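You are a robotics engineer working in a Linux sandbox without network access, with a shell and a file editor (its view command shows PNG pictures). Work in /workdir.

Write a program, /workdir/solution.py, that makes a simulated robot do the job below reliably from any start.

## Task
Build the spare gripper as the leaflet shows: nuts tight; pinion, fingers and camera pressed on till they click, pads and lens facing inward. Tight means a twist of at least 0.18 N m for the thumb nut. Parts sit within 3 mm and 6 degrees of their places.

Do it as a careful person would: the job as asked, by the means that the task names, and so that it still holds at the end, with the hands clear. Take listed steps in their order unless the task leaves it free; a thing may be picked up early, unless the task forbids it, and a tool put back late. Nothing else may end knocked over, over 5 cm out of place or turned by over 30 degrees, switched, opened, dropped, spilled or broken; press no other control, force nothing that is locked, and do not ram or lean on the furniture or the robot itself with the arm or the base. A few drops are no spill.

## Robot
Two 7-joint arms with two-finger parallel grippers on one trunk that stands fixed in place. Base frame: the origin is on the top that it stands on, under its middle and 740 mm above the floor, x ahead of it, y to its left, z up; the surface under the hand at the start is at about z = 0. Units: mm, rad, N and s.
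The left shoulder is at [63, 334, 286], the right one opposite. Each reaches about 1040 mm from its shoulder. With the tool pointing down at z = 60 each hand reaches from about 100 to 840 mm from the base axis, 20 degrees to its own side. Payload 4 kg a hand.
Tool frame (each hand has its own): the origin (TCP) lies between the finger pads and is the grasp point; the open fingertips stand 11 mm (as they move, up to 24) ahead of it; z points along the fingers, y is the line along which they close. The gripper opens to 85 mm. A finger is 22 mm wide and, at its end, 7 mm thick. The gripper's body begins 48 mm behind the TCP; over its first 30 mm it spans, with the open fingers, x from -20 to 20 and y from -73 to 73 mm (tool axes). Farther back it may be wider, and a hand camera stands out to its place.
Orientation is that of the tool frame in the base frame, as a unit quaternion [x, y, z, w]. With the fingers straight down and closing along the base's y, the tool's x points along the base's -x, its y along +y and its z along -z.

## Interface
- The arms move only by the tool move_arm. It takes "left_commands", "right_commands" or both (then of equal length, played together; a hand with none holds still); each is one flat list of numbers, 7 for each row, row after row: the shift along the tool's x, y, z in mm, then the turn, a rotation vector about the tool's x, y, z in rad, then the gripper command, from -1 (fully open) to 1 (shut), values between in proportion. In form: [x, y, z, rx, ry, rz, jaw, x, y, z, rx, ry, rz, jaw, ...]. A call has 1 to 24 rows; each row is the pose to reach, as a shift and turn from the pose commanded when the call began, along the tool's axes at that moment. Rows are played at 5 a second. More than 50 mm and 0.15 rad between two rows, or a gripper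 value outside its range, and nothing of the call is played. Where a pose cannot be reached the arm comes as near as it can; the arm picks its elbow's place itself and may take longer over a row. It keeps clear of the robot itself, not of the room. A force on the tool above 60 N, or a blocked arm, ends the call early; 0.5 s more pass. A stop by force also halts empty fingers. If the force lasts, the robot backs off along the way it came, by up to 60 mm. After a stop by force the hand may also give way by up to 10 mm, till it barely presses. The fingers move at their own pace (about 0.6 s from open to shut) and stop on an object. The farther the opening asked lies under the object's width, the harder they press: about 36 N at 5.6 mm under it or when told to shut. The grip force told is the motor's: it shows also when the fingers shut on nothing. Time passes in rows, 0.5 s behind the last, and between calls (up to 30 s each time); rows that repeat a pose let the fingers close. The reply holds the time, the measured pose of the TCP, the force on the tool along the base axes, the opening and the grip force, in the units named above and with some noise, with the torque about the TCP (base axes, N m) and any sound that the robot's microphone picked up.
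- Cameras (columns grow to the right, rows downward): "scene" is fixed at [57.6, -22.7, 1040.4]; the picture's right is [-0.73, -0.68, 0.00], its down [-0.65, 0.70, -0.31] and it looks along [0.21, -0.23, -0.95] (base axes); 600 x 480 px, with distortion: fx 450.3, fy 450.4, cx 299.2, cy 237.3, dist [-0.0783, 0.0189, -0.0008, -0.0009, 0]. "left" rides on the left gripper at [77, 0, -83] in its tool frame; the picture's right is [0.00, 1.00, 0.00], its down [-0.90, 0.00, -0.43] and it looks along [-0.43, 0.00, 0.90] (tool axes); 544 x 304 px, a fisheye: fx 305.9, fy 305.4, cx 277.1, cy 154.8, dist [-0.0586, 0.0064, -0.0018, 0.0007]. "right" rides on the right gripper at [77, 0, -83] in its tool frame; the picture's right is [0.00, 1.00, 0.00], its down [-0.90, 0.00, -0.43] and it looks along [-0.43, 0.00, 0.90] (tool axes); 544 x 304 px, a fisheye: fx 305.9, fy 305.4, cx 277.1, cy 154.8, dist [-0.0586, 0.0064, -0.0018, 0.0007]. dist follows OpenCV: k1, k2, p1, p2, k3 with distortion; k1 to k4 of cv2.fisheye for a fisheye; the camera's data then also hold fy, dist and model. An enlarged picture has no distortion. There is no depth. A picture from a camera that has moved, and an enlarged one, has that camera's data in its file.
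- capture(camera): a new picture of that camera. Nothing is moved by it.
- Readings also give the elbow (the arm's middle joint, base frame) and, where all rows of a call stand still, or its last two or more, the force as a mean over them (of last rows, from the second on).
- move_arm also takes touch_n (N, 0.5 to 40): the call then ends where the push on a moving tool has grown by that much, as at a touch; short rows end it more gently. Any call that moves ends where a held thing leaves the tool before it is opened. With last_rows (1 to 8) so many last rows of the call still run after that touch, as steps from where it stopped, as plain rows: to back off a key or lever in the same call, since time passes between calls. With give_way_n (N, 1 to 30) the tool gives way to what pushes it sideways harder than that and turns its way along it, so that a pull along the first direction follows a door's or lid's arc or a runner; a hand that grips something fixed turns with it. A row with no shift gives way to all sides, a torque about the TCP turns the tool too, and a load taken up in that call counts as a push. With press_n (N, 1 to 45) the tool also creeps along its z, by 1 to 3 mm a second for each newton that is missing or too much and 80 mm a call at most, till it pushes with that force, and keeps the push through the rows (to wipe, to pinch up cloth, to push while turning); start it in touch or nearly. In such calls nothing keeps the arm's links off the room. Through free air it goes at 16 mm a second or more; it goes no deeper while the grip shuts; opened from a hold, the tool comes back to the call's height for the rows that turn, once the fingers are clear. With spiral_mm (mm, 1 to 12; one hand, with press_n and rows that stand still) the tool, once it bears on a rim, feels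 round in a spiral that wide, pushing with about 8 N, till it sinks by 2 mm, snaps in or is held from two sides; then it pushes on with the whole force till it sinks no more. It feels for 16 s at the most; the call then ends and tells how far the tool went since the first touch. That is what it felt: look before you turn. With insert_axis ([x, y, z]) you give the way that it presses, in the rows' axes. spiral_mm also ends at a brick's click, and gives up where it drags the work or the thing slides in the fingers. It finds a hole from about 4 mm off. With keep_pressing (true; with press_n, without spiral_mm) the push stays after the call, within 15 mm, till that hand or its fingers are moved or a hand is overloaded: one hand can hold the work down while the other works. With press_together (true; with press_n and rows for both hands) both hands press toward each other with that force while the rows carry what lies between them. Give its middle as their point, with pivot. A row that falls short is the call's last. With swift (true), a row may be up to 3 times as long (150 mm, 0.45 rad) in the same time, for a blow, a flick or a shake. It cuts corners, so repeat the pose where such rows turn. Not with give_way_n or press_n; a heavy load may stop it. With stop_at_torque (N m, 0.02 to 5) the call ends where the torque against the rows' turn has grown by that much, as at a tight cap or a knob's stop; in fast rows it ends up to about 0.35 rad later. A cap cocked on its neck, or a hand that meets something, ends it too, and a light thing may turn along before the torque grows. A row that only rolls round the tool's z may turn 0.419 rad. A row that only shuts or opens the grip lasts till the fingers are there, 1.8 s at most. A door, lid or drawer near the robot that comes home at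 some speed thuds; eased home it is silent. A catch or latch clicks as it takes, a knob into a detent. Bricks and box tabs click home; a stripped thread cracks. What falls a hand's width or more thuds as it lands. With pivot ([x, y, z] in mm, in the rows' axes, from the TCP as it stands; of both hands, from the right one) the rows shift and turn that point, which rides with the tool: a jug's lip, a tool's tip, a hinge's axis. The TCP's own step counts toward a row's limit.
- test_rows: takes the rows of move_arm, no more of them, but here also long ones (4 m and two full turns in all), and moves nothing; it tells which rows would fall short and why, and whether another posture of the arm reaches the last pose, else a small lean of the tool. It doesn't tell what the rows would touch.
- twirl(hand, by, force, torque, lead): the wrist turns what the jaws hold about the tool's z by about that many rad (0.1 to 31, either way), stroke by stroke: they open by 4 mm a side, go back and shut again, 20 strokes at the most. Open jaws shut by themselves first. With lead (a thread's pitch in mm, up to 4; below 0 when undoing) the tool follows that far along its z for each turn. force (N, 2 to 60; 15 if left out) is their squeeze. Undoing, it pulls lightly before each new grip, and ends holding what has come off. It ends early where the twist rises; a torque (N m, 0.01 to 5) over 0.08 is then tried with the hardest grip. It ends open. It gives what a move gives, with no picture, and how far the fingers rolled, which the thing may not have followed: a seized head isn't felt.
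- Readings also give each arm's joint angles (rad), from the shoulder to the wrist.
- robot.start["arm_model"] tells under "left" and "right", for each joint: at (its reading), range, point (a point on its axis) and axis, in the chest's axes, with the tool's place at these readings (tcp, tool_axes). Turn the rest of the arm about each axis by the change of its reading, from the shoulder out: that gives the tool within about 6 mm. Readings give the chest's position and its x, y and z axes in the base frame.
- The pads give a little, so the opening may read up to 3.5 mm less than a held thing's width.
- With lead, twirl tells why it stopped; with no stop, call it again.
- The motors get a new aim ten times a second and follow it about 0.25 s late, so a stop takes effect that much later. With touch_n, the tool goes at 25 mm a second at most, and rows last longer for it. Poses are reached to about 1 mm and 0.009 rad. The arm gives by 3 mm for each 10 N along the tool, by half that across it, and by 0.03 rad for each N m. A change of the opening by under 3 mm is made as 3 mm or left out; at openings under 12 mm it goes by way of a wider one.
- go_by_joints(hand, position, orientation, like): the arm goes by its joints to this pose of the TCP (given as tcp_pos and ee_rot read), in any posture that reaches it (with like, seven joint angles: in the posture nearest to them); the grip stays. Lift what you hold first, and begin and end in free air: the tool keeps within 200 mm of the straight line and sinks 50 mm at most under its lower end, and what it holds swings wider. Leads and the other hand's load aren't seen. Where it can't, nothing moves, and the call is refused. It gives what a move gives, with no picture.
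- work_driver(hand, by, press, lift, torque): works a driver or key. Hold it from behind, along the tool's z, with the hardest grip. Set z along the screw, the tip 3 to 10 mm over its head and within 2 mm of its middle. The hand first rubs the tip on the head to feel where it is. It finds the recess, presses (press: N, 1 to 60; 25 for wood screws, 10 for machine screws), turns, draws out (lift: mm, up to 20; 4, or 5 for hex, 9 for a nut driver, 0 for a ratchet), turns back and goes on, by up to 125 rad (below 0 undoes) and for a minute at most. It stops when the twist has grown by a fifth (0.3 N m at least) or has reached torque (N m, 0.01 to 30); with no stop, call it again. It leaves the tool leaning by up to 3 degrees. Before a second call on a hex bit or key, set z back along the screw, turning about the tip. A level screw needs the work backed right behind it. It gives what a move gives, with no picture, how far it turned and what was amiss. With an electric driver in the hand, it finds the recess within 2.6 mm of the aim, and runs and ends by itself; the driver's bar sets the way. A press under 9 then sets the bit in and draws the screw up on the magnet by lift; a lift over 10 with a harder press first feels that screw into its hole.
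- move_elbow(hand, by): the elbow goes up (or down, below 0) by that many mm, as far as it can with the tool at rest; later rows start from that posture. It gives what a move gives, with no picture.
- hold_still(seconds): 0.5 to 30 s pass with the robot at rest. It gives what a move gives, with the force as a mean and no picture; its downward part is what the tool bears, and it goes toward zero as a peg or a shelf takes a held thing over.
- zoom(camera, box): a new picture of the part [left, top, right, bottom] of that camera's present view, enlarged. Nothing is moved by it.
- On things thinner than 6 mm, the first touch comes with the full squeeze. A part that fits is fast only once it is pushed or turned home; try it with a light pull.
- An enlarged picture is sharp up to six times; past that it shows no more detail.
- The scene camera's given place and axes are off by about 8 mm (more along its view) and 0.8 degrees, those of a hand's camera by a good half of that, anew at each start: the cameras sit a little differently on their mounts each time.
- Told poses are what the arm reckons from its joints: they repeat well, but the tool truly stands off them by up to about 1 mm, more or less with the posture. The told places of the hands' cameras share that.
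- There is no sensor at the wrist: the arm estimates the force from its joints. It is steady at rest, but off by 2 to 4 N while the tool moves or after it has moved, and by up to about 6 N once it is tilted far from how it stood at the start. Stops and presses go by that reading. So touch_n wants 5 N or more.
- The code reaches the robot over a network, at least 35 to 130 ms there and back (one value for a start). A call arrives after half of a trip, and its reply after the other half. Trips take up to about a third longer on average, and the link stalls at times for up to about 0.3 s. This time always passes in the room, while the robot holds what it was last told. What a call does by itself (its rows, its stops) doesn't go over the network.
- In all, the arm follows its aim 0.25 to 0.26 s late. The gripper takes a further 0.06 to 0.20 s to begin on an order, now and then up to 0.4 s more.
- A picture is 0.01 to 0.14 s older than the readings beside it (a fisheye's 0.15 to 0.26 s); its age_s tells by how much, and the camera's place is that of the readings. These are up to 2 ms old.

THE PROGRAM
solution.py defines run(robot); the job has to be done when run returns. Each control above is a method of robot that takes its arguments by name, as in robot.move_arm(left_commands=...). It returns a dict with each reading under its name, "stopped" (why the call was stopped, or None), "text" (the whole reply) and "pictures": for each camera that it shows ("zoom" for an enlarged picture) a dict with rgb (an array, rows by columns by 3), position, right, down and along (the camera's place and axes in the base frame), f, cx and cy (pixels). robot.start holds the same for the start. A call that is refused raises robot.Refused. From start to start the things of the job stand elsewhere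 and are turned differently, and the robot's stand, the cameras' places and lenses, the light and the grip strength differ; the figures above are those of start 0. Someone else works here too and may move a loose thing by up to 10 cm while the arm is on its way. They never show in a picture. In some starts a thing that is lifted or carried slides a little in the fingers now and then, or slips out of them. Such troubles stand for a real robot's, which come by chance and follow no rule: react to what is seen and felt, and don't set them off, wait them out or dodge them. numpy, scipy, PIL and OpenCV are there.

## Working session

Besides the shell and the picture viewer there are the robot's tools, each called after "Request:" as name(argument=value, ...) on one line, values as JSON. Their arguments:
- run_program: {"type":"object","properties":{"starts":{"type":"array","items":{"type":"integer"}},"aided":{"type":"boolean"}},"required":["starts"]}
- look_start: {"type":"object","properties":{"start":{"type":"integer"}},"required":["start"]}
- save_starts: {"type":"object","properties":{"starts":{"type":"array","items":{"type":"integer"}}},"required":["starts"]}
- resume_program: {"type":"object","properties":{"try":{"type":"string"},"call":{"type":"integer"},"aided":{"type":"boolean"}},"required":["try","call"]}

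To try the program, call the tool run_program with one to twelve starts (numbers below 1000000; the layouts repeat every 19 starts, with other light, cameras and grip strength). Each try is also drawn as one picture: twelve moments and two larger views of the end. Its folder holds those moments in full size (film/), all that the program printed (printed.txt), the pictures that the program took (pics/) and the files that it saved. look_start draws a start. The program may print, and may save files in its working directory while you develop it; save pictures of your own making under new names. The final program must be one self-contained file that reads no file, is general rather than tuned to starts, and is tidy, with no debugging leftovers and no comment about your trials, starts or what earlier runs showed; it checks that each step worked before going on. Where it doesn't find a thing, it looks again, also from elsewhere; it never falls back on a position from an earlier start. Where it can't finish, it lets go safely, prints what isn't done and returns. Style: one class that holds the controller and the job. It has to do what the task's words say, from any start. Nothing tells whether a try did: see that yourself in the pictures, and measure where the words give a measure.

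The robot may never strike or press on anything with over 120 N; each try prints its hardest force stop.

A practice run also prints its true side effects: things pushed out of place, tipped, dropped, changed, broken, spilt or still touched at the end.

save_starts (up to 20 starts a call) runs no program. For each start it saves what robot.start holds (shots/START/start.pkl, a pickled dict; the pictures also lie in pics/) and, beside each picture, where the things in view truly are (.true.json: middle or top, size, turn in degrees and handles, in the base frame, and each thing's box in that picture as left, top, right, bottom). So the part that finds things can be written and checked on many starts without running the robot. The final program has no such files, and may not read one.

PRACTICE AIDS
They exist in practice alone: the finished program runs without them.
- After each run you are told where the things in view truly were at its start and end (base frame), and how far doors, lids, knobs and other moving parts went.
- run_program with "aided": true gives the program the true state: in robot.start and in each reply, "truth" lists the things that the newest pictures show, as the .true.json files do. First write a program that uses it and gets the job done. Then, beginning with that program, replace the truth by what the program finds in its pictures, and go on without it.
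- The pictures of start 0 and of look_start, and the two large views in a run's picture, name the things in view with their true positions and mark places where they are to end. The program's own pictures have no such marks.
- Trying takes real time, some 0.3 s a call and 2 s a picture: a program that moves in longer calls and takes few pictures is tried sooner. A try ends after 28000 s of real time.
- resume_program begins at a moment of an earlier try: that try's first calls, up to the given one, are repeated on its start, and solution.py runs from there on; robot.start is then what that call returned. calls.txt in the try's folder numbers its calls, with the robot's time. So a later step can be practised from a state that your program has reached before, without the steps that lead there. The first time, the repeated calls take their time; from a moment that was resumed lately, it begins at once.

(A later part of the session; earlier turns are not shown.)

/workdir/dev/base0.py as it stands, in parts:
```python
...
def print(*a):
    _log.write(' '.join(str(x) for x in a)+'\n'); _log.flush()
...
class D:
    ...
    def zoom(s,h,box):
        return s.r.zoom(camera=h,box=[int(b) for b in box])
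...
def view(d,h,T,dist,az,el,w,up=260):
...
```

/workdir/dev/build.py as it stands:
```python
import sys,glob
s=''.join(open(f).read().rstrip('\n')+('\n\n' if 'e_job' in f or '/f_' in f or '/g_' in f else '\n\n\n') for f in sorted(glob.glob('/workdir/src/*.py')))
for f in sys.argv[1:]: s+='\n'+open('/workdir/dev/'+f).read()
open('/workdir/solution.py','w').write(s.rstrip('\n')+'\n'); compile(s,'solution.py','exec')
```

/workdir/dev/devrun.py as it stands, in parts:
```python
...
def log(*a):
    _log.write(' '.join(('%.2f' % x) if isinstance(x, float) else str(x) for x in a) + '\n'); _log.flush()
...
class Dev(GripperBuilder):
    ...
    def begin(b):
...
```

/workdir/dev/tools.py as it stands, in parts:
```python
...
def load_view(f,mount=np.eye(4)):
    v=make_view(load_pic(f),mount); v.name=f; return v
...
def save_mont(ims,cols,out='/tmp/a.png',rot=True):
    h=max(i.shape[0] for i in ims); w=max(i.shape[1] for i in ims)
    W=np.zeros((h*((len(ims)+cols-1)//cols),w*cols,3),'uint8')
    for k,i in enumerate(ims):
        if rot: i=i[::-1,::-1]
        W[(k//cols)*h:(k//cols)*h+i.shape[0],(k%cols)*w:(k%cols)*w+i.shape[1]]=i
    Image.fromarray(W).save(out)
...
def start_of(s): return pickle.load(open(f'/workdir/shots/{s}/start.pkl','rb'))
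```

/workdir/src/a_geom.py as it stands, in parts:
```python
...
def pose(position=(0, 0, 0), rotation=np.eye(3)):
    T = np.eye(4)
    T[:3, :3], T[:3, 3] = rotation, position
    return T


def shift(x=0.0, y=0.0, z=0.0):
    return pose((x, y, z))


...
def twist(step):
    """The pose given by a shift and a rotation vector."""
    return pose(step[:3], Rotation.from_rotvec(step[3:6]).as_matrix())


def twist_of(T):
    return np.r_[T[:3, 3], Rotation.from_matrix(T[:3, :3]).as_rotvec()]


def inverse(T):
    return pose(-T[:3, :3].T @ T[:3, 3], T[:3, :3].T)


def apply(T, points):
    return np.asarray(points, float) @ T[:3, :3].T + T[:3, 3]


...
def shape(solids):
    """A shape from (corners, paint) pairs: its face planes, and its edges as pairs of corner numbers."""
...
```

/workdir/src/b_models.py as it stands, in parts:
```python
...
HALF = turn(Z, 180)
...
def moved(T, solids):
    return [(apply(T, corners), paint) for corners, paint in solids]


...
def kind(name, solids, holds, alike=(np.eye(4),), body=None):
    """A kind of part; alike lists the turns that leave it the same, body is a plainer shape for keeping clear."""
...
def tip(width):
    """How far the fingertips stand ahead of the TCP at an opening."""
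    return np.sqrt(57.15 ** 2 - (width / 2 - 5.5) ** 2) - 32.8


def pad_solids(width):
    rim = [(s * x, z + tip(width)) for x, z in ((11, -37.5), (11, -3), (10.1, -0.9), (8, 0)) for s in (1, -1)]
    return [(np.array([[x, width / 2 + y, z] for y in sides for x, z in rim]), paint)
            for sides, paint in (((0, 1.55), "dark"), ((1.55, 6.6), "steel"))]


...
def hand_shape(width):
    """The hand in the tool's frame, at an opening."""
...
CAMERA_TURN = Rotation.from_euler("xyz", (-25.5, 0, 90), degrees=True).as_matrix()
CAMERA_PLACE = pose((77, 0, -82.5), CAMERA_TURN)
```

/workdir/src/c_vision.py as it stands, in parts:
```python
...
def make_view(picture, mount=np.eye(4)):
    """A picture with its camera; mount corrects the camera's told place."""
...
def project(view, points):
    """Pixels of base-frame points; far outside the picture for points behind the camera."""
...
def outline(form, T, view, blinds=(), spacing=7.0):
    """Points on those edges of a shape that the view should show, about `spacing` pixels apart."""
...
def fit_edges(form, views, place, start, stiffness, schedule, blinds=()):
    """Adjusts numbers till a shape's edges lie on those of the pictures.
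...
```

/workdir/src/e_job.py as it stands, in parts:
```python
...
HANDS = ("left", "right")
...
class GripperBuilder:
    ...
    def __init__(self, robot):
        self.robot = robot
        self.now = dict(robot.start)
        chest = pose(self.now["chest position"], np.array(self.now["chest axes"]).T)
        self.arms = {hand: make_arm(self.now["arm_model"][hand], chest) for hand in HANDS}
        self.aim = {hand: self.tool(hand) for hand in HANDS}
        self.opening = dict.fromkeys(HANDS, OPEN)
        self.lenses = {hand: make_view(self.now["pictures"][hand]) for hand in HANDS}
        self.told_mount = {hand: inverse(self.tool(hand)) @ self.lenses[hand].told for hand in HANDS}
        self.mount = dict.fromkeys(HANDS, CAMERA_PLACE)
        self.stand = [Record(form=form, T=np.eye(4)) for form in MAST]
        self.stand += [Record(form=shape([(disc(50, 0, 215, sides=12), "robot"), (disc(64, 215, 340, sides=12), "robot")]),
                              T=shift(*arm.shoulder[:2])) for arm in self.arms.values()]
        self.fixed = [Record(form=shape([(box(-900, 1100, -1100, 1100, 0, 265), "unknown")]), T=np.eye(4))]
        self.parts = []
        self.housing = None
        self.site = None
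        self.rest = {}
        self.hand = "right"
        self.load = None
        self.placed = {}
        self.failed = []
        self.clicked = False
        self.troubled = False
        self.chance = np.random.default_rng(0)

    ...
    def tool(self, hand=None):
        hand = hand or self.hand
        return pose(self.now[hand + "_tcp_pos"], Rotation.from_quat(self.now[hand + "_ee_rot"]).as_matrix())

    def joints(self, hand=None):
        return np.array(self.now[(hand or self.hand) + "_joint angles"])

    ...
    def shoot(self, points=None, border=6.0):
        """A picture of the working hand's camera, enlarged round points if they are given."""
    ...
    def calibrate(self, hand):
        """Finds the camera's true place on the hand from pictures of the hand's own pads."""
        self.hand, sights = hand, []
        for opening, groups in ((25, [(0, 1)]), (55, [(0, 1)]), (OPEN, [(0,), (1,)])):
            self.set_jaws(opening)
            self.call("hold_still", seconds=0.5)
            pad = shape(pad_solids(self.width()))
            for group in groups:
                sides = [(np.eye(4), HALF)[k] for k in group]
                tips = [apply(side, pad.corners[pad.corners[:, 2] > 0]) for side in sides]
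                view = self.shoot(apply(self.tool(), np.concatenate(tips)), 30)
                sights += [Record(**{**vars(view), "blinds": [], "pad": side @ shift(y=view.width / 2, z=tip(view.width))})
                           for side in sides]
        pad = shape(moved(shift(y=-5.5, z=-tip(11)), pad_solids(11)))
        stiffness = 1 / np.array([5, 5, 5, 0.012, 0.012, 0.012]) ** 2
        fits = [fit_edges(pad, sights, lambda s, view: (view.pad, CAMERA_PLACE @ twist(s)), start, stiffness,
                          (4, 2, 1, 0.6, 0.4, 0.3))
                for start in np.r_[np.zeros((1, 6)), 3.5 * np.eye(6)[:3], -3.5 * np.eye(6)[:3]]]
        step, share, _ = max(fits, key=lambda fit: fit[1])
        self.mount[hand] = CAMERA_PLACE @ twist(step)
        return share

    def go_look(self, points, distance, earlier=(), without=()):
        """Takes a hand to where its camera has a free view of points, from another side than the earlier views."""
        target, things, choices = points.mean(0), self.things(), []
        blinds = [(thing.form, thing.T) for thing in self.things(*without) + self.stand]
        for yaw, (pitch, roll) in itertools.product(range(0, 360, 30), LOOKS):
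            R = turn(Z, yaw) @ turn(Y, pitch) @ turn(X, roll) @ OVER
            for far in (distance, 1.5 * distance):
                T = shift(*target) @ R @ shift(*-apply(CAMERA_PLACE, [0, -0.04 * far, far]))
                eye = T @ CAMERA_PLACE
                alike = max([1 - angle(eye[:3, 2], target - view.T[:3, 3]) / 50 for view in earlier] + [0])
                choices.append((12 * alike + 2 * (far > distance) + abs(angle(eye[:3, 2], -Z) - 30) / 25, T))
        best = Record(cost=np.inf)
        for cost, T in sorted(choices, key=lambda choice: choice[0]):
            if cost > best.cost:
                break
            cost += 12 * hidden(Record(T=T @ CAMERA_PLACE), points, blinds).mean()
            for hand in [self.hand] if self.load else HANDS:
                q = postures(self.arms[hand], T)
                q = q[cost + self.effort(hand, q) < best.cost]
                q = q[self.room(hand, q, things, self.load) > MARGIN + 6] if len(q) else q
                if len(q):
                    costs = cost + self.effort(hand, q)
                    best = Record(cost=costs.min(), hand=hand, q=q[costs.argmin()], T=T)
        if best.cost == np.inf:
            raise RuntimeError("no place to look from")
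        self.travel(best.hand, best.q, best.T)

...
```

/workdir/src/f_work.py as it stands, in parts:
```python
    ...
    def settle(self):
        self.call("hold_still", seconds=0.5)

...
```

View /tmp/a.png

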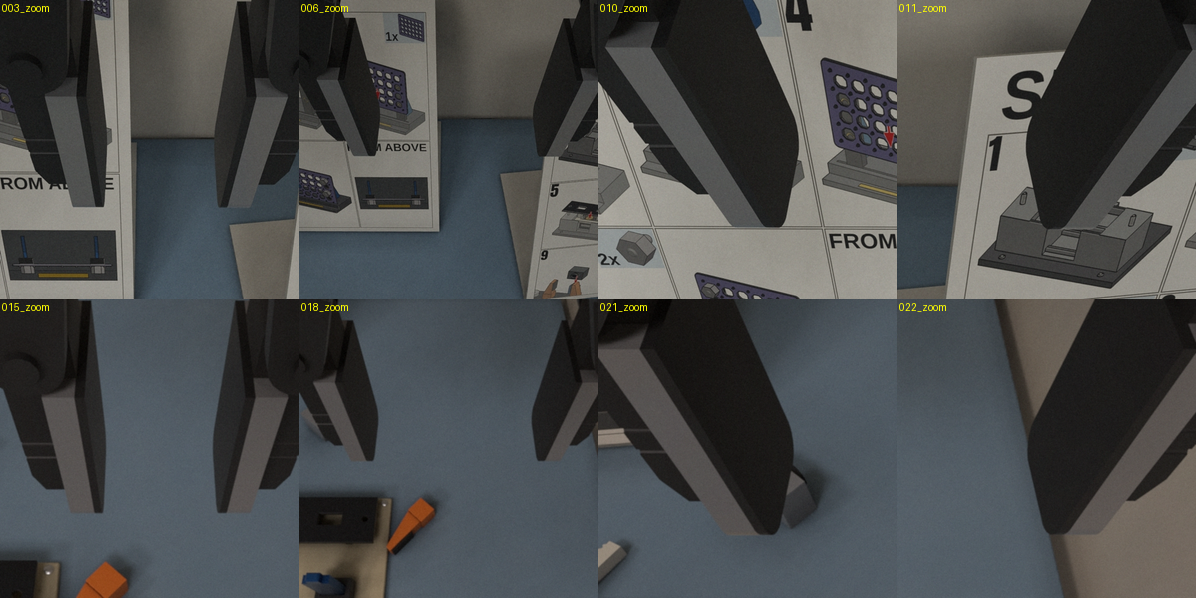

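```bash
cd /workdir && cat > /tmp/t.py <<'E'
exec(open('/workdir/dev/tools.py').read())
for s in range(19):
    st=start_of(s); out=[]
    for h in ('left','right'):
        T=pose(st[h+'_tcp_pos'],Rotation.from_quat(st[h+'_ee_rot']).as_matrix())
        v=make_view(st['pictures'][h]); d=twist_of(inverse(CAMERA_PLACE)@inverse(T)@v.told)
        out+=[np.r_[d[:3],np.degrees(d[3:])], v.f[0].round(1), v.centre]
    print(s,*out)
E
python /tmp/t.py; python -c "
import pickle; st=pickle.load(open('/workdir/shots/3/start.pkl','rb')); print(st['left_tcp_pos'], st['pictures']['left']['position'])"; cat runs/017_start3/pics/000_left.json
```

```text
0 [-1.    0.35 -0.27  0.04  0.08 -0.07] 305.9 [277.1 154.8] [ 0.   -0.13  0.05  0.02  0.12 -0.07] 305.9 [277.1 154.8]
1 [ 0.6   1.07  0.07  0.06 -0.02 -0.03] 305.9 [277.1 154.8] [-0.1  -0.44  0.23  0.   -0.01  0.01] 305.9 [277.1 154.8]
2 [-0.4   0.95  0.34 -0.01 -0.04  0.08] 305.9 [277.1 154.8] [-0.1  -0.71  0.33  0.01  0.01  0.05] 305.9 [277.1 154.8]
3 [ 0.4  -0.64 -0.52  0.09  0.08  0.05] 305.9 [277.1 154.8] [0.   0.2  0.82 0.04 0.03 0.03] 305.9 [277.1 154.8]
4 [ 0.9   0.17 -0.36  0.04  0.1   0.06] 305.9 [277.1 154.8] [-0.1  -0.22  0.39  0.01  0.01  0.08] 305.9 [277.1 154.8]
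5 [ 0.1   0.89 -0.02  0.02 -0.01 -0.02] 305.9 [277.1 154.8] [-0.1  -0.31  0.18  0.    0.01 -0.04] 305.9 [277.1 154.8]
6 [ 1.    0.4  -0.37  0.02 -0.04 -0.07] 305.9 [277.1 154.8] [-0.3  -0.17  0.58  0.06 -0.05 -0.02] 305.9 [277.1 154.8]
7 [-0.61  0.07 -0.69  0.08  0.06  0.02] 305.9 [277.1 154.8] [ 0.4  -0.08  0.4   0.02 -0.02  0.09] 305.9 [277.1 154.8]
8 [ 0.6  -1.57 -0.42 -0.04  0.04 -0.07] 305.9 [277.1 154.8] [-0.12  0.36  0.33 -0.01  0.05 -0.09] 305.9 [277.1 154.8]
9 [-0.5   0.7  -0.61  0.07 -0.04 -0.01] 305.9 [277.1 154.8] [-0.1  -0.17  0.36 -0.02  0.02  0.03] 305.9 [277.1 154.8]
10 [ 0.54 -0.69 -1.11  0.   -0.02 -0.06] 305.9 [277.1 154.8] [ 0.1   0.11  0.94  0.06 -0.06 -0.05] 305.9 [277.1 154.8]
11 [ 0.6   0.4  -0.14  0.06 -0.02  0.02] 305.9 [277.1 154.8] [-0.2   0.18  0.31  0.08 -0.01  0.01] 305.9 [277.1 154.8]
12 [ 0.25 -0.24 -0.67  0.   -0.01 -0.09] 305.9 [277.1 154.8] [ 0.11  0.46  0.44  0.03 -0.05 -0.01] 305.9 [277.1 154.8]
13 [-0.8  -0.4  -0.4  -0.06 -0.09  0.12] 305.9 [277.1 154.8] [ 0.5  -0.53  0.41  0.01  0.    0.09] 305.9 [277.1 154.8]
14 [ 0.8  -0.2  -0.98  0.01  0.04 -0.02] 305.9 [277.1 154.8] [ 0.    0.1   0.49  0.03  0.06 -0.01] 305.9 [277.1 154.8]
15 [ 0.69 -0.47 -0.95  0.02 -0.03 -0.05] 305.9 [277.1 154.8] [-0.1   0.37  0.4  -0.   -0.07 -0.07] 305.9 [277.1 154.8]
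16 [-0.01  1.11 -0.24 -0.02 -0.09  0.08] 305.9 [277.1 154.8] [-0.06 -0.36  0.21  0.02 -0.08  0.01] 305.9 [277.1 154.8]
17 [ 0.55  1.04  0.22 -0.01 -0.02  0.06] 305.9 [277.1 154.8] [-0.6  -0.35  0.27  0.03  0.04  0.08] 305.9 [277.1 154.8]
18 [ 0.87  0.68  0.05 -0.07 -0.01 -0.09] 305.9 [277.1 154.8] [-0.4   0.06  0.58  0.01 -0.   -0.01] 305.9 [277.1 154.8]
[459.1, -25.6, 371.3] [381.3 -25.2 454. ]
{"position": [381.3, -25.2, 454.0], "right": [0.0001, 1.0, 0.0016], "down": [0.9032, -0.0008, 0.4291], "along": [0.4291, 0.0015, -0.9032], "f": 305.9, "cx": 277.1, "cy": 154.8, "fy": 305.4, "dist": [-0.0586, 0.0064, -0.0018, 0.0007], "model": "fisheye", "age_s": 0.194}
```

```bash
cd /workdir && cat > /tmp/t.py <<'E'
exec(open('/workdir/dev/tools.py').read())
import time
def sights_of(s,h):
    d=f'/workdir/runs/017_start{s}/'; st=start_of(s)
    ws=[float(re.search(r' w ([\d.]+)',l).group(1)) for l in open(d+'log.txt').read().split('\n')[:16] if 'hold_ '+h[0] in l][:3]
    fs=sorted(glob.glob(d+'pics/*zoom.png'))[:8]; fs=fs[:4] if h=='left' else fs[4:]
    out=[]
    for f,w,grp in zip(fs,ws+ws[2:],[(0,1),(0,1),(0,),(1,)]):
        v=load_view(f)
        out+=[Record(**{**vars(v),'pad':(np.eye(4),HALF)[k]@shift(y=w/2,z=tip(w))}) for k in grp]
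    return out
pad = shape(moved(shift(y=-5.5, z=-tip(11)), pad_solids(11)))
stiff = 1 / np.array([6, 6, 6, 0.012, 0.012, 0.012]) ** 2
for s in (3,16,0,1):
  for h in ('left','right'):
    S=sights_of(s,h); t=time.time()
    fit=lambda st,sch,S=S: fit_edges(pad,S,lambda s,view:(view.pad,CAMERA_PLACE@twist(s)),st,stiff,sch)
    G=[np.r_[x,y,z,0,0,0] for x,y,z in itertools.product((-8,-4,0,4,8),(-8,-4,0,4,8),(-6,0,6))]
    R=[fit(g,(4,2,1),S[:4]) for g in G]
    sh=np.array([r[1] for r in R]); b=sh.argmax()
    r=fit(R[b][0],(1,.6,.4,.3))
    print(s,h,'%.2f'%r[1],r[0][:3],np.degrees(r[0][3:]),'hits',(sh>sh[b]-.04).sum(),np.sort(sh)[::-1][[0,3,10,30]],'t %.1f'%(time.time()-t))
E
python /tmp/t.py
```

```text
3 left 0.87 [2.72 4.35 7.04] [ 0.37 -0.03 -0.13] hits 1 [0.94 0.78 0.62 0.6 ] t 4.9
3 right 0.82 [2.54 3.98 9.09] [-0.63 -0.05  0.06] hits 2 [0.91 0.72 0.59 0.53] t 4.5
16 left 0.84 [-1.05 -0.02 -9.15] [ 0.06  0.16 -0.17] hits 2 [0.93 0.82 0.72 0.63] t 3.9
16 right 0.84 [-2.46 -2.91 -3.37] [-0.15 -0.01  0.11] hits 4 [0.93 0.91 0.71 0.55] t 4.0
0 left 0.83 [ 1.68 -0.41  1.88] [-0.38 -0.62  0.13] hits 8 [0.92 0.92 0.74 0.55] t 4.8
0 right 0.82 [-2.32  4.58  4.09] [-0.19 -0.24  0.16] hits 5 [0.91 0.9  0.63 0.51] t 4.0
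1 left 0.85 [0.54 1.24 1.94] [-0.06 -0.05  0.11] hits 6 [0.92 0.92 0.77 0.53] t 4.2
1 right 0.82 [-2.2  -2.21 -1.01] [ 0.26 -0.13 -0.16] hits 8 [0.89 0.88 0.74 0.45] t 3.9
```

```bash
cd /workdir && cat >> src/c_vision.py <<'E'


def edge_maps(view, reach):
    """For six directions: how clear an edge lies across that direction within `reach` pixels of each pixel."""
    gx, gy = (cv2.Sobel(view.image, cv2.CV_32F, *order) / 8 for order in ((1, 0), (0, 1)))
    xx, xy, yy = (gx * gx).sum(2), (gx * gy).sum(2), (gy * gy).sum(2)
    slope = np.sqrt(cv2.GaussianBlur(xx + yy, (0, 0), 1))
    strength = np.clip((slope - 1.5 * np.median(slope) - 0.008) / 0.04, 0, 1)
    direction = np.arctan2(cv2.GaussianBlur(2 * xy, (0, 0), 1), cv2.GaussianBlur(xx - yy, (0, 0), 1))
    brush = cv2.getStructuringElement(cv2.MORPH_ELLIPSE, (2 * int(reach) + 1,) * 2)
    return np.array([cv2.GaussianBlur(cv2.dilate(strength * (np.cos(direction - k * np.pi / 3) > 0.77), brush), (0, 0),
                                      max(reach / 2, 0.8)) for k in range(6)])


def edge_scores(view, maps, marks, T, shifts):
    """For each shift of a shape's pose: the summed strength of the picture's edges under its marks."""
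    points = apply(T, marks.points)
    tangent = project(view, apply(T, marks.points + 0.2 * marks.along)) - project(view, points)
    bins = np.round(np.arctan2(tangent[:, 0], -tangent[:, 1]) * 6 / np.pi).astype(int) % 6
    pixels = np.clip(project(view, points + shifts[:, None]).round().astype(int), 0, view.size - 1)
    return maps[bins, pixels[..., 1], pixels[..., 0]].sum(1)
E
cat > /tmp/t2.py <<'E'
exec(open('/tmp/t.py').read().split('for s in (3')[0])
for s in (3,16,0,1):
  for h in ('left','right'):
    S=sights_of(s,h); t=time.time()
    fit=lambda st,sch,S=S: fit_edges(pad,S,lambda s,view:(view.pad,CAMERA_PLACE@twist(s)),st,stiff,sch)
    grid=np.mgrid[-13:13:1.0,-13:13:1.0,-18:18:2.0].reshape(3,-1).T
    sc=0;n=0
    for v in S:
        v.T=CAMERA_PLACE; m=outline(pad,v.pad,v,spacing=20); n+=len(m.points)
        sc=sc+edge_scores(v,edge_maps(v,v.f[0]/200),m,v.pad,-grid@CAMERA_TURN.T)
    o=np.argsort(-sc); 
    r=fit(np.r_[grid[o[0]],0,0,0],(2,1,.6,.4,.3))
    far=[k for k in o if np.linalg.norm((grid[k]-grid[o[0]])*[1,1,.5])>2.5][0]
    print(s,h,'%.2f'%r[1],r[0][:3],np.degrees(r[0][3:]),grid[o[0]],'%.2f next %.2f'%(sc[o[0]]/n,sc[far]/n),'t %.1f'%(time.time()-t))
E
python /tmp/t2.py
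```

```text
3 left 0.87 [2.72 4.35 7.04] [ 0.37 -0.03 -0.13] [3. 3. 8.] 0.84 next 0.66 t 1.2
3 right 0.82 [2.54 3.98 9.09] [-0.63 -0.05  0.06] [ 2.  5. 10.] 0.79 next 0.67 t 1.1
16 left 0.84 [-1.04 -0.02 -9.15] [ 0.06  0.16 -0.17] [-1. -1. -8.] 0.83 next 0.71 t 1.0
16 right 0.84 [-2.46 -2.91 -3.37] [-0.15 -0.01  0.11] [-3. -3. -4.] 0.87 next 0.77 t 1.5
0 left 0.83 [ 1.68 -0.41  1.88] [-0.38 -0.62  0.13] [0. 0. 2.] 0.83 next 0.63 t 1.0
0 right 0.82 [-2.32  4.58  4.09] [-0.19 -0.24  0.16] [-3.  5.  4.] 0.87 next 0.68 t 1.2
1 left 0.85 [0.54 1.24 1.94] [-0.06 -0.05  0.11] [0. 1. 2.] 0.86 next 0.65 t 1.1
1 right 0.82 [-2.2  -2.21 -1.01] [ 0.26 -0.13 -0.16] [-2. -3.  0.] 0.84 next 0.65 t 1.2
```

```bash
cd /workdir && python - <<'E'
s=open('src/e_job.py').read()
a=s.index("                view = self.shoot(apply(self.tool(), np.concatenate(tips)), 30)")
b=s.index("    def go_look(")
s=s[:a]+'''                view = self.shoot(apply(self.tool(), np.concatenate(tips)), 40)
                sights += [Record(**{**vars(view), "blinds": [], "pad": side @ shift(y=view.width / 2, z=tip(view.width))})
                           for side in sides]
        self.mount[hand], share = fit_mount(sights)
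        return share

'''+s[b:]
s=s.replace('''        self.told_mount = {hand: inverse(self.tool(hand)) @ self.lenses[hand].told for hand in HANDS}\n''','')
open('src/e_job.py','w').write(s)
E
cat >> src/c_vision.py <<'E'


def fit_mount(sights):
    """The camera's pose on the hand from pictures of the pads, and the share of their edges that it explains."""
    pad = shape(moved(shift(y=-5.5, z=-tip(11)), pad_solids(11)))
    grid, scores = np.mgrid[-14:15, -14:15, -18:19:2].reshape(3, -1).T, 0
    for view in sights:
        view.T = CAMERA_PLACE
        marks = outline(pad, view.pad, view, spacing=20)
        scores = scores + edge_scores(view, edge_maps(view, view.f[0] / 200), marks, view.pad, -grid @ CAMERA_TURN.T)
    step, share, _ = fit_edges(pad, sights, lambda s, view: (view.pad, CAMERA_PLACE @ twist(s)),
                               np.r_[grid[scores.argmax()], 0, 0, 0], 1 / np.repeat([8, 0.012], 3) ** 2,
                               (2, 1, 0.6, 0.4, 0.3))
    return CAMERA_PLACE @ twist(step), share
E
cat > dev/x2.py <<'E'
def dump(b, v, name, **more):
    d = {k: x for k, x in vars(v).items() if k not in ('image', 'blinds')}
    d.update(hand=b.hand, joints={h: b.joints(h) for h in HANDS}, truth=b.now.get('truth'), **more)
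    pickle.dump(d, open(name + '.v', 'wb'))
def main(robot):
    b = Dev(robot)
    pickle.dump({k: v for k, v in robot.start.items()}, open('start.pkl', 'wb'))
    b.begin()
    pickle.dump(dict(mount=b.mount, H=b.housing.T, arms=b.arms), open('world.pkl', 'wb'))
    for k, (x, y) in enumerate([(-280, -140), (0, -140), (280, -140), (280, 130), (0, 130), (-280, 130)]):
        try:
            P = apply(b.housing.T, [[x + dx, y + dy, 10] for dx in (-140, -70, 0, 70, 140) for dy in (-140, -70, 0, 70, 140)])
            b.go_look(P, 400, (), ()); b.settle()
            dump(b, b.shoot(), 's%d_wide' % k); dump(b, b.shoot(P), 's%d_zoom' % k)
        except RuntimeError as e: log('TROUBLE', e)
    for k, part in enumerate(b.parts):
        views = []
        try:
            for j in range(2):
                P = apply(part.T, part.form.corners)
                b.go_look(P, 190 + part.form.radius, views, (part,)); b.settle()
                views.append(b.shoot(P, 25)); dump(b, views[-1], 'p%02d_%d_%s' % (k, j, part.kind.name), guess=part.T)
        except RuntimeError as e: log('TROUBLE', e)
E
python dev/build.py devrun.py x2.py
```

```text
(no output)
```

Request:
run_program(starts=[19,20,21,22,23,24,27,28,30,31], aided=true)

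```text
start 19: the program ran to its end; ended at 228 s after 130 calls; force stops 0; side effects: none; picture: runs/018_start19/film.png
truly, at the start (base frame, mm): servo motor middle [138.0, -155.0, 26.0], turned -90.0 degrees; toothed rack middle [440.0, -404.0, 16.0], turned -98.0 degrees; toothed rack middle [387.0, -90.0, 20.0], turned 56.0 degrees; slotted cover middle [337.0, -360.0, 21.0], turned -90.0 degrees; camera bracket middle [257.0, -410.0, 47.0], turned -90.0 degrees; thumb nut middle [101.0, 81.0, 8.0], turned -44.0 degrees; gripper finger middle [191.0, -482.0, 13.0], turned -150.0 degrees; thumb nut middle [69.0, -137.0, 8.0], turned -160.0 degrees; gripper finger middle [265.0, -324.0, 16.0], turned 143.0 degrees; brass pinion middle [378.0, 61.0, 9.0], turned 134.0 degrees; wrist camera middle [424.0, -261.0, 15.0], turned -161.0 degrees; gripper leaflet middle [586.0, -92.0, 133.0], turned -97.0 degrees; gripper housing middle [249.0, -170.0, 47.0], turned -90.0 degrees; small peg board middle [262.0, 191.0, 79.0], turned 180.0 degrees
truly, at the end (base frame, mm): servo motor middle [138.0, -155.0, 26.0], turned -90.0 degrees; toothed rack middle [440.0, -404.0, 16.0], turned -98.0 degrees; toothed rack middle [387.0, -90.0, 20.0], turned 56.0 degrees; slotted cover middle [337.0, -360.0, 21.0], turned -90.0 degrees; camera bracket middle [257.0, -410.0, 47.0], turned -90.0 degrees; thumb nut middle [101.0, 81.0, 8.0], turned -44.0 degrees; gripper finger middle [191.0, -482.0, 13.0], turned -150.0 degrees; thumb nut middle [69.0, -137.0, 8.0], turned -160.0 degrees; gripper finger middle [265.0, -324.0, 16.0], turned 143.0 degrees; brass pinion middle [378.0, 61.0, 9.0], turned 134.0 degrees; wrist camera middle [424.0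, -261.0, 15.0], turned -161.0 degrees; gripper housing middle [249.0, -170.0, 47.0], turned -90.0 degrees; gripper leaflet middle [586.0, -92.0, 133.0], turned -97.0 degrees; stand foot middle [246.0, 450.0, 21.0], turned -90.0 degrees; small peg board middle [262.0, 191.0, 79.0], turned 180.0 degrees; hexagon plug middle [301.0, 298.0, 18.0], turned -90.0 degrees

start 20: the program ran to its end; ended at 213 s after 120 calls; force stops 0; side effects: none; picture: runs/018_start20/film.png
truly, at the start (base frame, mm): servo motor middle [459.0, 106.0, 23.0], turned 30.0 degrees; toothed rack middle [406.0, -91.0, 20.0], turned -168.0 degrees; toothed rack middle [153.0, 181.0, 22.0], turned 135.0 degrees; slotted cover middle [337.0, -260.0, 21.0], turned -90.0 degrees; camera bracket middle [257.0, -310.0, 47.0], turned -90.0 degrees; thumb nut middle [418.0, 213.0, 8.0], turned -100.0 degrees; gripper finger middle [127.0, -128.0, 10.0], turned 131.0 degrees; thumb nut middle [275.0, 229.0, 8.0], turned -124.0 degrees; gripper finger middle [470.0, -200.0, 10.0], turned -169.0 degrees; brass pinion middle [363.0, 92.0, 11.0], turned 161.0 degrees; wrist camera middle [261.0, -240.0, 21.0], turned -129.0 degrees; gripper leaflet middle [650.0, -180.0, 133.0], turned -98.0 degrees; gripper housing middle [249.0, -70.0, 47.0], turned -90.0 degrees; small peg board middle [262.0, 291.0, 79.0], turned 180.0 degrees
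truly, at the end (base frame, mm): servo motor middle [459.0, 106.0, 23.0], turned 30.0 degrees; toothed rack middle [406.0, -91.0, 20.0], turned -168.0 degrees; toothed rack middle [153.0, 181.0, 22.0], turned 135.0 degrees; slotted cover middle [337.0, -260.0, 21.0], turned -90.0 degrees; camera bracket middle [257.0, -310.0, 47.0], turned -90.0 degrees; thumb nut middle [418.0, 213.0, 8.0], turned -100.0 degrees; gripper finger middle [127.0, -128.0, 10.0], turned 131.0 degrees; thumb nut middle [275.0, 229.0, 8.0], turned -124.0 degrees; gripper finger middle [470.0, -200.0, 10.0], turned -169.0 degrees; brass pinion middle [363.0, 92.0, 11.0], turned 161.0 degrees; wrist camera middle [261.0, -240.0, 21.0], turned -129.0 degrees; gripper housing middle [249.0, -70.0, 47.0], turned -90.0 degrees; gripper leaflet middle [650.0, -180.0, 133.0], turned -98.0 degrees; small peg board middle [262.0, 291.0, 79.0], turned 180.0 degrees; stand foot middle [246.0, 550.0, 21.0], turned -90.0 degrees; hexagon plug middle [211.0, 398.0, 18.0], turned -90.0 degrees

start 21: the program ran to its end; ended at 212 s after 121 calls; force stops 0; side effects: none; picture: runs/018_start21/film.png
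truly, at the start (base frame, mm): servo motor middle [100.0, -232.0, 23.0], turned 147.0 degrees; toothed rack middle [316.0, 107.0, 16.0], turned 91.0 degrees; toothed rack middle [218.0, 174.0, 16.0], turned -96.0 degrees; slotted cover middle [422.0, -158.0, 21.0], turned -45.0 degrees; camera bracket middle [401.0, -250.0, 47.0], turned -45.0 degrees; thumb nut middle [150.0, -182.0, 8.0], turned 61.0 degrees; gripper finger middle [322.0, -285.0, 16.0], turned -3.0 degrees; thumb nut middle [10.0, 146.0, 8.0], turned -11.0 degrees; gripper finger middle [465.0, -85.0, 10.0], turned 176.0 degrees; brass pinion middle [289.0, 19.0, 11.0], turned -20.0 degrees; wrist camera middle [506.0, -276.0, 15.0], turned 175.0 degrees; gripper leaflet middle [474.0, 189.0, 133.0], turned -49.0 degrees; gripper housing middle [226.0, -85.0, 47.0], turned -45.0 degrees
truly, at the end (base frame, mm): servo motor middle [100.0, -232.0, 23.0], turned 147.0 degrees; toothed rack middle [316.0, 107.0, 16.0], turned 91.0 degrees; toothed rack middle [268.0, 150.0, 16.0], turned -101.0 degrees; slotted cover middle [422.0, -158.0, 21.0], turned -45.0 degrees; camera bracket middle [401.0, -250.0, 47.0], turned -45.0 degrees; thumb nut middle [150.0, -182.0, 8.0], turned 61.0 degrees; gripper finger middle [322.0, -285.0, 16.0], turned -3.0 degrees; thumb nut middle [10.0, 146.0, 8.0], turned -11.0 degrees; gripper finger middle [465.0, -85.0, 10.0], turned 176.0 degrees; brass pinion middle [289.0, 19.0, 11.0], turned -20.0 degrees; wrist camera middle [506.0, -276.0, 15.0], turned 175.0 degrees; gripper housing middle [226.0, -85.0, 47.0], turned -45.0 degrees; stand leaflet middle [100.0, 665.0, 133.0], turned -45.0 degrees

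start 22: the program ran to its end; ended at 200 s after 120 calls; force stops 0; side effects: none; picture: runs/018_start22/film.png
truly, at the start (base frame, mm): servo motor middle [403.0, -278.0, 23.0], turned 96.0 degrees; toothed rack middle [-26.0, -158.0, 16.0], turned -25.0 degrees; toothed rack middle [360.0, -471.0, 19.0], turned -27.0 degrees; slotted cover middle [287.0, -610.0, 21.0], turned -90.0 degrees; camera bracket middle [207.0, -660.0, 47.0], turned -90.0 degrees; thumb nut middle [-29.0, -322.0, 8.0], turned -178.0 degrees; gripper finger middle [282.0, -732.0, 10.0], turned -133.0 degrees; thumb nut middle [262.0, -240.0, 14.0], turned 172.0 degrees; gripper finger middle [306.0, -342.0, 16.0], turned -121.0 degrees; brass pinion middle [332.0, -402.0, 8.0], turned 150.0 degrees; wrist camera middle [433.0, -608.0, 15.0], turned 49.0 degrees; small peg board middle [212.0, -59.0, 79.0], turned 180.0 degrees; gripper housing middle [199.0, -420.0, 47.0], turned -90.0 degrees; gripper leaflet middle [564.0, -320.0, 133.0], turned -84.0 degrees; hexagon plug middle [251.0, -12.0, 18.0], turned -90.0 degrees; hexagon plug middle [251.0, 48.0, 18.0], turned -90.0 degrees
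truly, at the end (base frame, mm): servo motor middle [403.0, -278.0, 23.0], turned 96.0 degrees; toothed rack middle [-26.0, -158.0, 16.0], turned -25.0 degrees; toothed rack middle [360.0, -471.0, 19.0], turned -27.0 degrees; slotted cover middle [287.0, -610.0, 21.0], turned -90.0 degrees; camera bracket middle [207.0, -660.0, 47.0], turned -90.0 degrees; thumb nut middle [-29.0, -322.0, 8.0], turned -178.0 degrees; gripper finger middle [282.0, -732.0, 10.0], turned -133.0 degrees; thumb nut middle [262.0, -240.0, 14.0], turned 172.0 degrees; gripper finger middle [306.0, -342.0, 16.0], turned -121.0 degrees; brass pinion middle [332.0, -402.0, 8.0], turned 150.0 degrees; wrist camera middle [433.0, -608.0, 15.0], turned 49.0 degrees; gripper leaflet middle [564.0, -320.0, 133.0], turned -84.0 degrees; gripper housing middle [199.0, -420.0, 47.0], turned -90.0 degrees; stand gusset middle [262.0, 465.0, 59.0], turned -90.0 degrees; stand upright middle [210.0, 354.0, 13.0], turned -90.0 degrees; stand upright middle [215.0, 413.0, 13.0], turned -90.0 degrees

start 23: the program ran to its end; ended at 189 s after 121 calls; force stops 0; side effects: none; picture: runs/018_start23/film.png
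truly, at the start (base frame, mm): servo motor middle [405.0, 196.0, 15.0], turned 104.0 degrees; toothed rack middle [167.0, 113.0, 20.0], turned 28.0 degrees; toothed rack middle [457.0, -151.0, 16.0], turned 137.0 degrees; slotted cover middle [326.0, -270.0, 21.0], turned -91.0 degrees; camera bracket middle [257.0, -310.0, 47.0], turned -90.0 degrees; thumb nut middle [469.0, 84.0, 8.0], turned -121.0 degrees; gripper finger middle [359.0, -52.0, 16.0], turned -57.0 degrees; thumb nut middle [143.0, 223.0, 8.0], turned 28.0 degrees; gripper finger middle [162.0, 27.0, 16.0], turned 137.0 degrees; brass pinion middle [305.0, 211.0, 11.0], turned -178.0 degrees; wrist camera middle [99.0, -96.0, 15.0], turned -26.0 degrees; gripper leaflet middle [669.0, -88.0, 133.0], turned -92.0 degrees; small peg board middle [262.0, 291.0, 79.0], turned 180.0 degrees; gripper housing middle [249.0, -70.0, 47.0], turned -90.0 degrees
truly, at the end (base frame, mm): servo motor middle [405.0, 196.0, 15.0], turned 104.0 degrees; toothed rack middle [167.0, 113.0, 20.0], turned 28.0 degrees; toothed rack middle [457.0, -151.0, 16.0], turned 137.0 degrees; slotted cover middle [326.0, -270.0, 21.0], turned -91.0 degrees; camera bracket middle [257.0, -310.0, 47.0], turned -90.0 degrees; thumb nut middle [469.0, 84.0, 8.0], turned -121.0 degrees; gripper finger middle [359.0, -52.0, 16.0], turned -57.0 degrees; thumb nut middle [143.0, 223.0, 8.0], turned 28.0 degrees; gripper finger middle [162.0, 27.0, 16.0], turned 137.0 degrees; brass pinion middle [305.0, 211.0, 11.0], turned -178.0 degrees; wrist camera middle [99.0, -96.0, 15.0], turned -26.0 degrees; gripper housing middle [249.0, -70.0, 47.0], turned -90.0 degrees; small peg board middle [262.0, 291.0, 79.0], turned 180.0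 degrees; stand foot middle [246.0, 550.0, 21.0], turned -90.0 degrees; hexagon plug middle [211.0, 398.0, 18.0], turned -90.0 degrees; hexagon plug middle [301.0, 398.0, 18.0], turned -90.0 degrees

start 24: the program ran to its end; ended at 217 s after 123 calls; force stops 0; side effects: none; picture: runs/018_start24/film.png
truly, at the start (base frame, mm): servo motor middle [225.0, -158.0, 29.0], turned -106.0 degrees; toothed rack middle [381.0, -181.0, 16.0], turned -80.0 degrees; toothed rack middle [359.0, -470.0, 17.0], turned -45.0 degrees; slotted cover middle [267.0, -669.0, 21.0], turned -98.0 degrees; camera bracket middle [207.0, -710.0, 47.0], turned -90.0 degrees; thumb nut middle [378.0, -322.0, 8.0], turned -86.0 degrees; gripper finger middle [-4.0, -667.0, 10.0], turned -7.0 degrees; thumb nut middle [22.0, -503.0, 8.0], turned -150.0 degrees; gripper finger middle [172.0, -303.0, 16.0], turned 154.0 degrees; brass pinion middle [59.0, -413.0, 5.0], turned -27.0 degrees; wrist camera middle [376.0, -590.0, 15.0], turned -91.0 degrees; stand leaflet middle [641.0, 150.0, 133.0], turned -90.0 degrees; small peg board middle [212.0, -109.0, 79.0], turned 180.0 degrees; hexagon plug middle [251.0, -2.0, 18.0], turned -90.0 degrees; hexagon plug middle [251.0, -62.0, 18.0], turned -90.0 degrees; gripper housing middle [199.0, -470.0, 47.0], turned -90.0 degrees
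truly, at the end (base frame, mm): servo motor middle [225.0, -158.0, 29.0], turned -106.0 degrees; toothed rack middle [381.0, -181.0, 16.0], turned -80.0 degrees; toothed rack middle [359.0, -470.0, 17.0], turned -45.0 degrees; slotted cover middle [267.0, -669.0, 21.0], turned -98.0 degrees; camera bracket middle [207.0, -710.0, 47.0], turned -90.0 degrees; thumb nut middle [378.0, -322.0, 8.0], turned -86.0 degrees; gripper finger middle [-4.0, -667.0, 10.0], turned -7.0 degrees; thumb nut middle [22.0, -503.0, 8.0], turned -150.0 degrees; gripper finger middle [172.0, -303.0, 16.0], turned 154.0 degrees; brass pinion middle [59.0, -413.0, 5.0], turned -27.0 degrees; wrist camera middle [376.0, -590.0, 15.0], turned -91.0 degrees; gripper leaflet middle [590.0, -429.0, 133.0], turned -106.0 degrees; gripper housing middle [199.0, -470.0, 47.0], turned -90.0 degrees; stand gusset middle [262.0, 415.0, 59.0], turned -90.0 degrees; stand upright middle [215.0, 363.0, 13.0], turned -90.0 degrees; stand upright middle [210.0, 304.0, 13.0], turned -90.0 degrees

start 27: the program ran to its end; ended at 220 s after 130 calls; force stops 0; side effects: none; picture: runs/018_start27/film.png
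truly, at the start (base frame, mm): servo motor middle [436.0, 28.0, 23.0], turned 92.0 degrees; toothed rack middle [411.0, -234.0, 16.0], turned -66.0 degrees; toothed rack middle [350.0, -46.0, 22.0], turned 88.0 degrees; slotted cover middle [324.0, -274.0, 21.0], turned -91.0 degrees; camera bracket middle [257.0, -310.0, 47.0], turned -90.0 degrees; thumb nut middle [412.0, -47.0, 8.0], turned -117.0 degrees; gripper finger middle [67.0, -213.0, 10.0], turned 167.0 degrees; thumb nut middle [143.0, 57.0, 11.0], turned 125.0 degrees; gripper finger middle [41.0, -109.0, 10.0], turned -24.0 degrees; brass pinion middle [175.0, 223.0, 10.0], turned -5.0 degrees; wrist camera middle [121.0, -162.0, 15.0], turned -64.0 degrees; gripper leaflet middle [594.0, 23.0, 133.0], turned -98.0 degrees; gripper housing middle [249.0, -70.0, 47.0], turned -90.0 degrees
truly, at the end (base frame, mm): servo motor middle [436.0, 28.0, 23.0], turned 92.0 degrees; toothed rack middle [411.0, -234.0, 16.0], turned -66.0 degrees; toothed rack middle [350.0, -46.0, 22.0], turned 88.0 degrees; slotted cover middle [324.0, -274.0, 21.0], turned -91.0 degrees; camera bracket middle [257.0, -310.0, 47.0], turned -90.0 degrees; thumb nut middle [412.0, -47.0, 8.0], turned -117.0 degrees; gripper finger middle [67.0, -213.0, 10.0], turned 167.0 degrees; thumb nut middle [143.0, 57.0, 11.0], turned 125.0 degrees; gripper finger middle [41.0, -109.0, 10.0], turned -24.0 degrees; brass pinion middle [175.0, 223.0, 10.0], turned -5.0 degrees; wrist camera middle [121.0, -162.0, 15.0], turned -64.0 degrees; gripper housing middle [249.0, -70.0, 47.0], turned -90.0 degrees; small peg board middle [262.0, 291.0, 79.0], turned 180.0 degrees; stand foot middle [246.0, 550.0, 21.0], turned -90.0 degrees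; hexagon plug middle [211.0, 398.0, 18.0], turned -90.0 degrees; hexagon plug middle [301.0, 398.0, 18.0], turned -90.0 degrees

start 28: the program ran to its end; ended at 201 s after 120 calls; force stops 0; side effects: none; picture: runs/018_start28/film.png
truly, at the start (base frame, mm): servo motor middle [256.0, 198.0, 23.0], turned -152.0 degrees; toothed rack middle [457.0, 13.0, 16.0], turned -40.0 degrees; toothed rack middle [155.0, 206.0, 19.0], turned 106.0 degrees; slotted cover middle [422.0, -158.0, 21.0], turned -45.0 degrees; camera bracket middle [401.0, -250.0, 47.0], turned -45.0 degrees; thumb nut middle [91.0, -161.0, 8.0], turned -52.0 degrees; gripper finger middle [339.0, 47.0, 10.0], turned -113.0 degrees; thumb nut middle [98.0, 38.0, 14.0], turned 46.0 degrees; gripper finger middle [545.0, -97.0, 10.0], turned 50.0 degrees; brass pinion middle [-28.0, 87.0, 8.0], turned -69.0 degrees; wrist camera middle [527.0, -279.0, 15.0], turned -48.0 degrees; gripper leaflet middle [476.0, 211.0, 133.0], turned -41.0 degrees; gripper housing middle [226.0, -85.0, 47.0], turned -45.0 degrees
truly, at the end (base frame, mm): servo motor middle [256.0, 198.0, 23.0], turned -152.0 degrees; toothed rack middle [457.0, 13.0, 16.0], turned -40.0 degrees; toothed rack middle [155.0, 206.0, 19.0], turned 106.0 degrees; slotted cover middle [422.0, -158.0, 21.0], turned -45.0 degrees; camera bracket middle [401.0, -250.0, 47.0], turned -45.0 degrees; thumb nut middle [91.0, -161.0, 8.0], turned -52.0 degrees; gripper finger middle [339.0, 47.0, 10.0], turned -113.0 degrees; thumb nut middle [98.0, 38.0, 14.0], turned 46.0 degrees; gripper finger middle [545.0, -97.0, 10.0], turned 50.0 degrees; brass pinion middle [-28.0, 87.0, 8.0], turned -69.0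 degrees; wrist camera middle [527.0, -279.0, 15.0], turned -48.0 degrees; gripper housing middle [226.0, -85.0, 47.0], turned -45.0 degrees; stand leaflet middle [100.0, 665.0, 133.0], turned -45.0 degrees

start 30: the program ran to its end; ended at 231 s after 123 calls; force stops 0; side effects: none; picture: runs/018_start30/film.png
truly, at the start (base frame, mm): servo motor middle [172.0, -207.0, 27.0], turned -147.0 degrees; toothed rack middle [10.0, -216.0, 16.0], turned 132.0 degrees; toothed rack middle [271.0, -222.0, 20.0], turned -173.0 degrees; slotted cover middle [287.0, -710.0, 21.0], turned -90.0 degrees; camera bracket middle [207.0, -760.0, 47.0], turned -90.0 degrees; thumb nut middle [43.0, -435.0, 8.0], turned 123.0 degrees; gripper finger middle [31.0, -557.0, 10.0], turned -90.0 degrees; thumb nut middle [-32.0, -459.0, 8.0], turned 100.0 degrees; gripper finger middle [321.0, -551.0, 15.0], turned 95.0 degrees; brass pinion middle [387.0, -425.0, 5.0], turned 113.0 degrees; wrist camera middle [334.0, -480.0, 19.0], turned 130.0 degrees; stand leaflet middle [641.0, 100.0, 133.0], turned -90.0 degrees; gripper leaflet middle [611.0, -631.0, 133.0], turned -92.0 degrees; gripper housing middle [199.0, -520.0, 47.0], turned -90.0 degrees; hexagon plug middle [251.0, -52.0, 18.0], turned -90.0 degrees; small peg board middle [212.0, -159.0, 79.0], turned 180.0 degrees
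truly, at the end (base frame, mm): servo motor middle [172.0, -207.0, 27.0], turned -147.0 degrees; toothed rack middle [10.0, -216.0, 16.0], turned 132.0 degrees; toothed rack middle [271.0, -222.0, 20.0], turned -173.0 degrees; slotted cover middle [287.0, -710.0, 21.0], turned -90.0 degrees; camera bracket middle [207.0, -760.0, 47.0], turned -90.0 degrees; thumb nut middle [43.0, -435.0, 8.0], turned 123.0 degrees; gripper finger middle [31.0, -557.0, 10.0], turned -90.0 degrees; thumb nut middle [-32.0, -459.0, 8.0], turned 100.0 degrees; gripper finger middle [321.0, -551.0, 15.0], turned 95.0 degrees; brass pinion middle [387.0, -425.0, 5.0], turned 113.0 degrees; wrist camera middle [334.0, -480.0, 19.0], turned 130.0 degrees; gripper housing middle [199.0, -520.0, 47.0], turned -90.0 degrees; gripper leaflet middle [611.0, -631.0, 133.0], turned -92.0 degrees; stand gusset middle [262.0, 365.0, 59.0], turned -90.0 degrees; small peg board middle [212.0, -159.0, 79.0], turned 180.0 degrees; stand gusset middle [152.0, 365.0, 59.0], turned -90.0 degrees

start 31: the program ran to its end; ended at 219 s after 124 calls; force stops 0; side effects: none; picture: runs/018_start31/film.png
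truly, at the start (base frame, mm): servo motor middle [399.0, 107.0, 23.0], turned -62.0 degrees; toothed rack middle [124.0, -3.0, 22.0], turned 73.0 degrees; toothed rack middle [223.0, -283.0, 16.0], turned 30.0 degrees; slotted cover middle [460.0, 37.0, 21.0], turned 0.0 degrees; camera bracket middle [510.0, -43.0, 47.0], turned 0.0 degrees; thumb nut middle [23.0, 186.0, 8.0], turned 140.0 degrees; gripper finger middle [601.0, -103.0, 10.0], turned 4.0 degrees; thumb nut middle [20.0, -125.0, 14.0], turned 27.0 degrees; gripper finger middle [325.0, -257.0, 10.0], turned -3.0 degrees; brass pinion middle [-51.0, -106.0, 8.0], turned 35.0 degrees; wrist camera middle [408.0, -249.0, 15.0], turned -168.0 degrees; gripper leaflet middle [406.0, 262.0, 133.0], turned -4.0 degrees; gripper housing middle [270.0, -50.0, 47.0], turned 0.0 degrees
truly, at the end (base frame, mm): servo motor middle [399.0, 107.0, 23.0], turned -62.0 degrees; toothed rack middle [124.0, -3.0, 22.0], turned 73.0 degrees; toothed rack middle [223.0, -283.0, 16.0], turned 30.0 degrees; slotted cover middle [460.0, 37.0, 21.0], turned 0.0 degrees; camera bracket middle [510.0, -43.0, 47.0], turned 0.0 degrees; thumb nut middle [23.0, 186.0, 8.0], turned 140.0 degrees; gripper finger middle [601.0, -103.0, 10.0], turned 4.0 degrees; thumb nut middle [20.0, -125.0, 14.0], turned 27.0 degrees; gripper finger middle [325.0, -257.0, 10.0], turned -3.0 degrees; brass pinion middle [-51.0, -106.0, 8.0], turned 35.0 degrees; wrist camera middle [408.0, -249.0, 15.0], turned -168.0 degrees; gripper housing middle [270.0, -50.0, 47.0], turned 0.0 degrees
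```

```bash
cd /workdir; for d in runs/018_*; do echo $d $(grep "calib\|^fit 1 " $d/log.txt | awk '{printf "%s ", ($1=="calib")? $2 : $5}') $(grep -c TROUBLE $d/log.txt) $(grep "^real" $d/log.txt); done; grep -h "TROUBLE\|SWING" runs/018_*/log.txt | cut -c1-250
cat >> dev/tools.py <<'E'
def load_v(f):
    d=pickle.load(open(f,'rb')); v=Record(**d); v.name=f
    v.image=cv2.GaussianBlur(np.log(v.rgb.astype(np.float32)+12),(0,0),0.7); v.blinds=[(hand_shape(round(v.width)),v.tool)]; return v
def world(d): return Record(**pickle.load(open(d+'/world.pkl','rb')))
RUNS=sorted(glob.glob('/workdir/runs/018_*'))
E
cat > /tmp/t.py <<'E'
exec(open('/workdir/dev/tools.py').read())
d=RUNS[0]
save_mont([cv2.resize(load_v(f).rgb,None,fx=.8,fy=.8,interpolation=cv2.INTER_AREA) for f in sorted(glob.glob(d+'/s*_zoom.v'))],3)
E
python /tmp/t.py
```

```text
runs/018_start19 0.76 0.85 0.74 0 real 194.69 16.18
runs/018_start20 0.79 0.83 0.71 0 real 187.24 15.33
runs/018_start21 0.83 0.78 0.79 1 real 180.90 16.34
runs/018_start22 0.83 0.80 0.79 1 real 172.14 15.58
runs/018_start23 0.79 0.82 0.73 0 real 160.64 14.35
runs/018_start24 0.79 0.85 0.79 0 real 186.71 14.37
runs/018_start27 0.81 0.82 0.68 0 real 191.21 17.24
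runs/018_start28 0.71 0.81 0.76 1 real 173.73 16.38
runs/018_start30 0.84 0.80 0.80 0 real 183.09 14.25
runs/018_start31 0.83 0.86 0.79 0 real 178.30 15.54
TROUBLE no free way for the right arm
TROUBLE no free way for the right arm
TROUBLE no free way for the right arm
```

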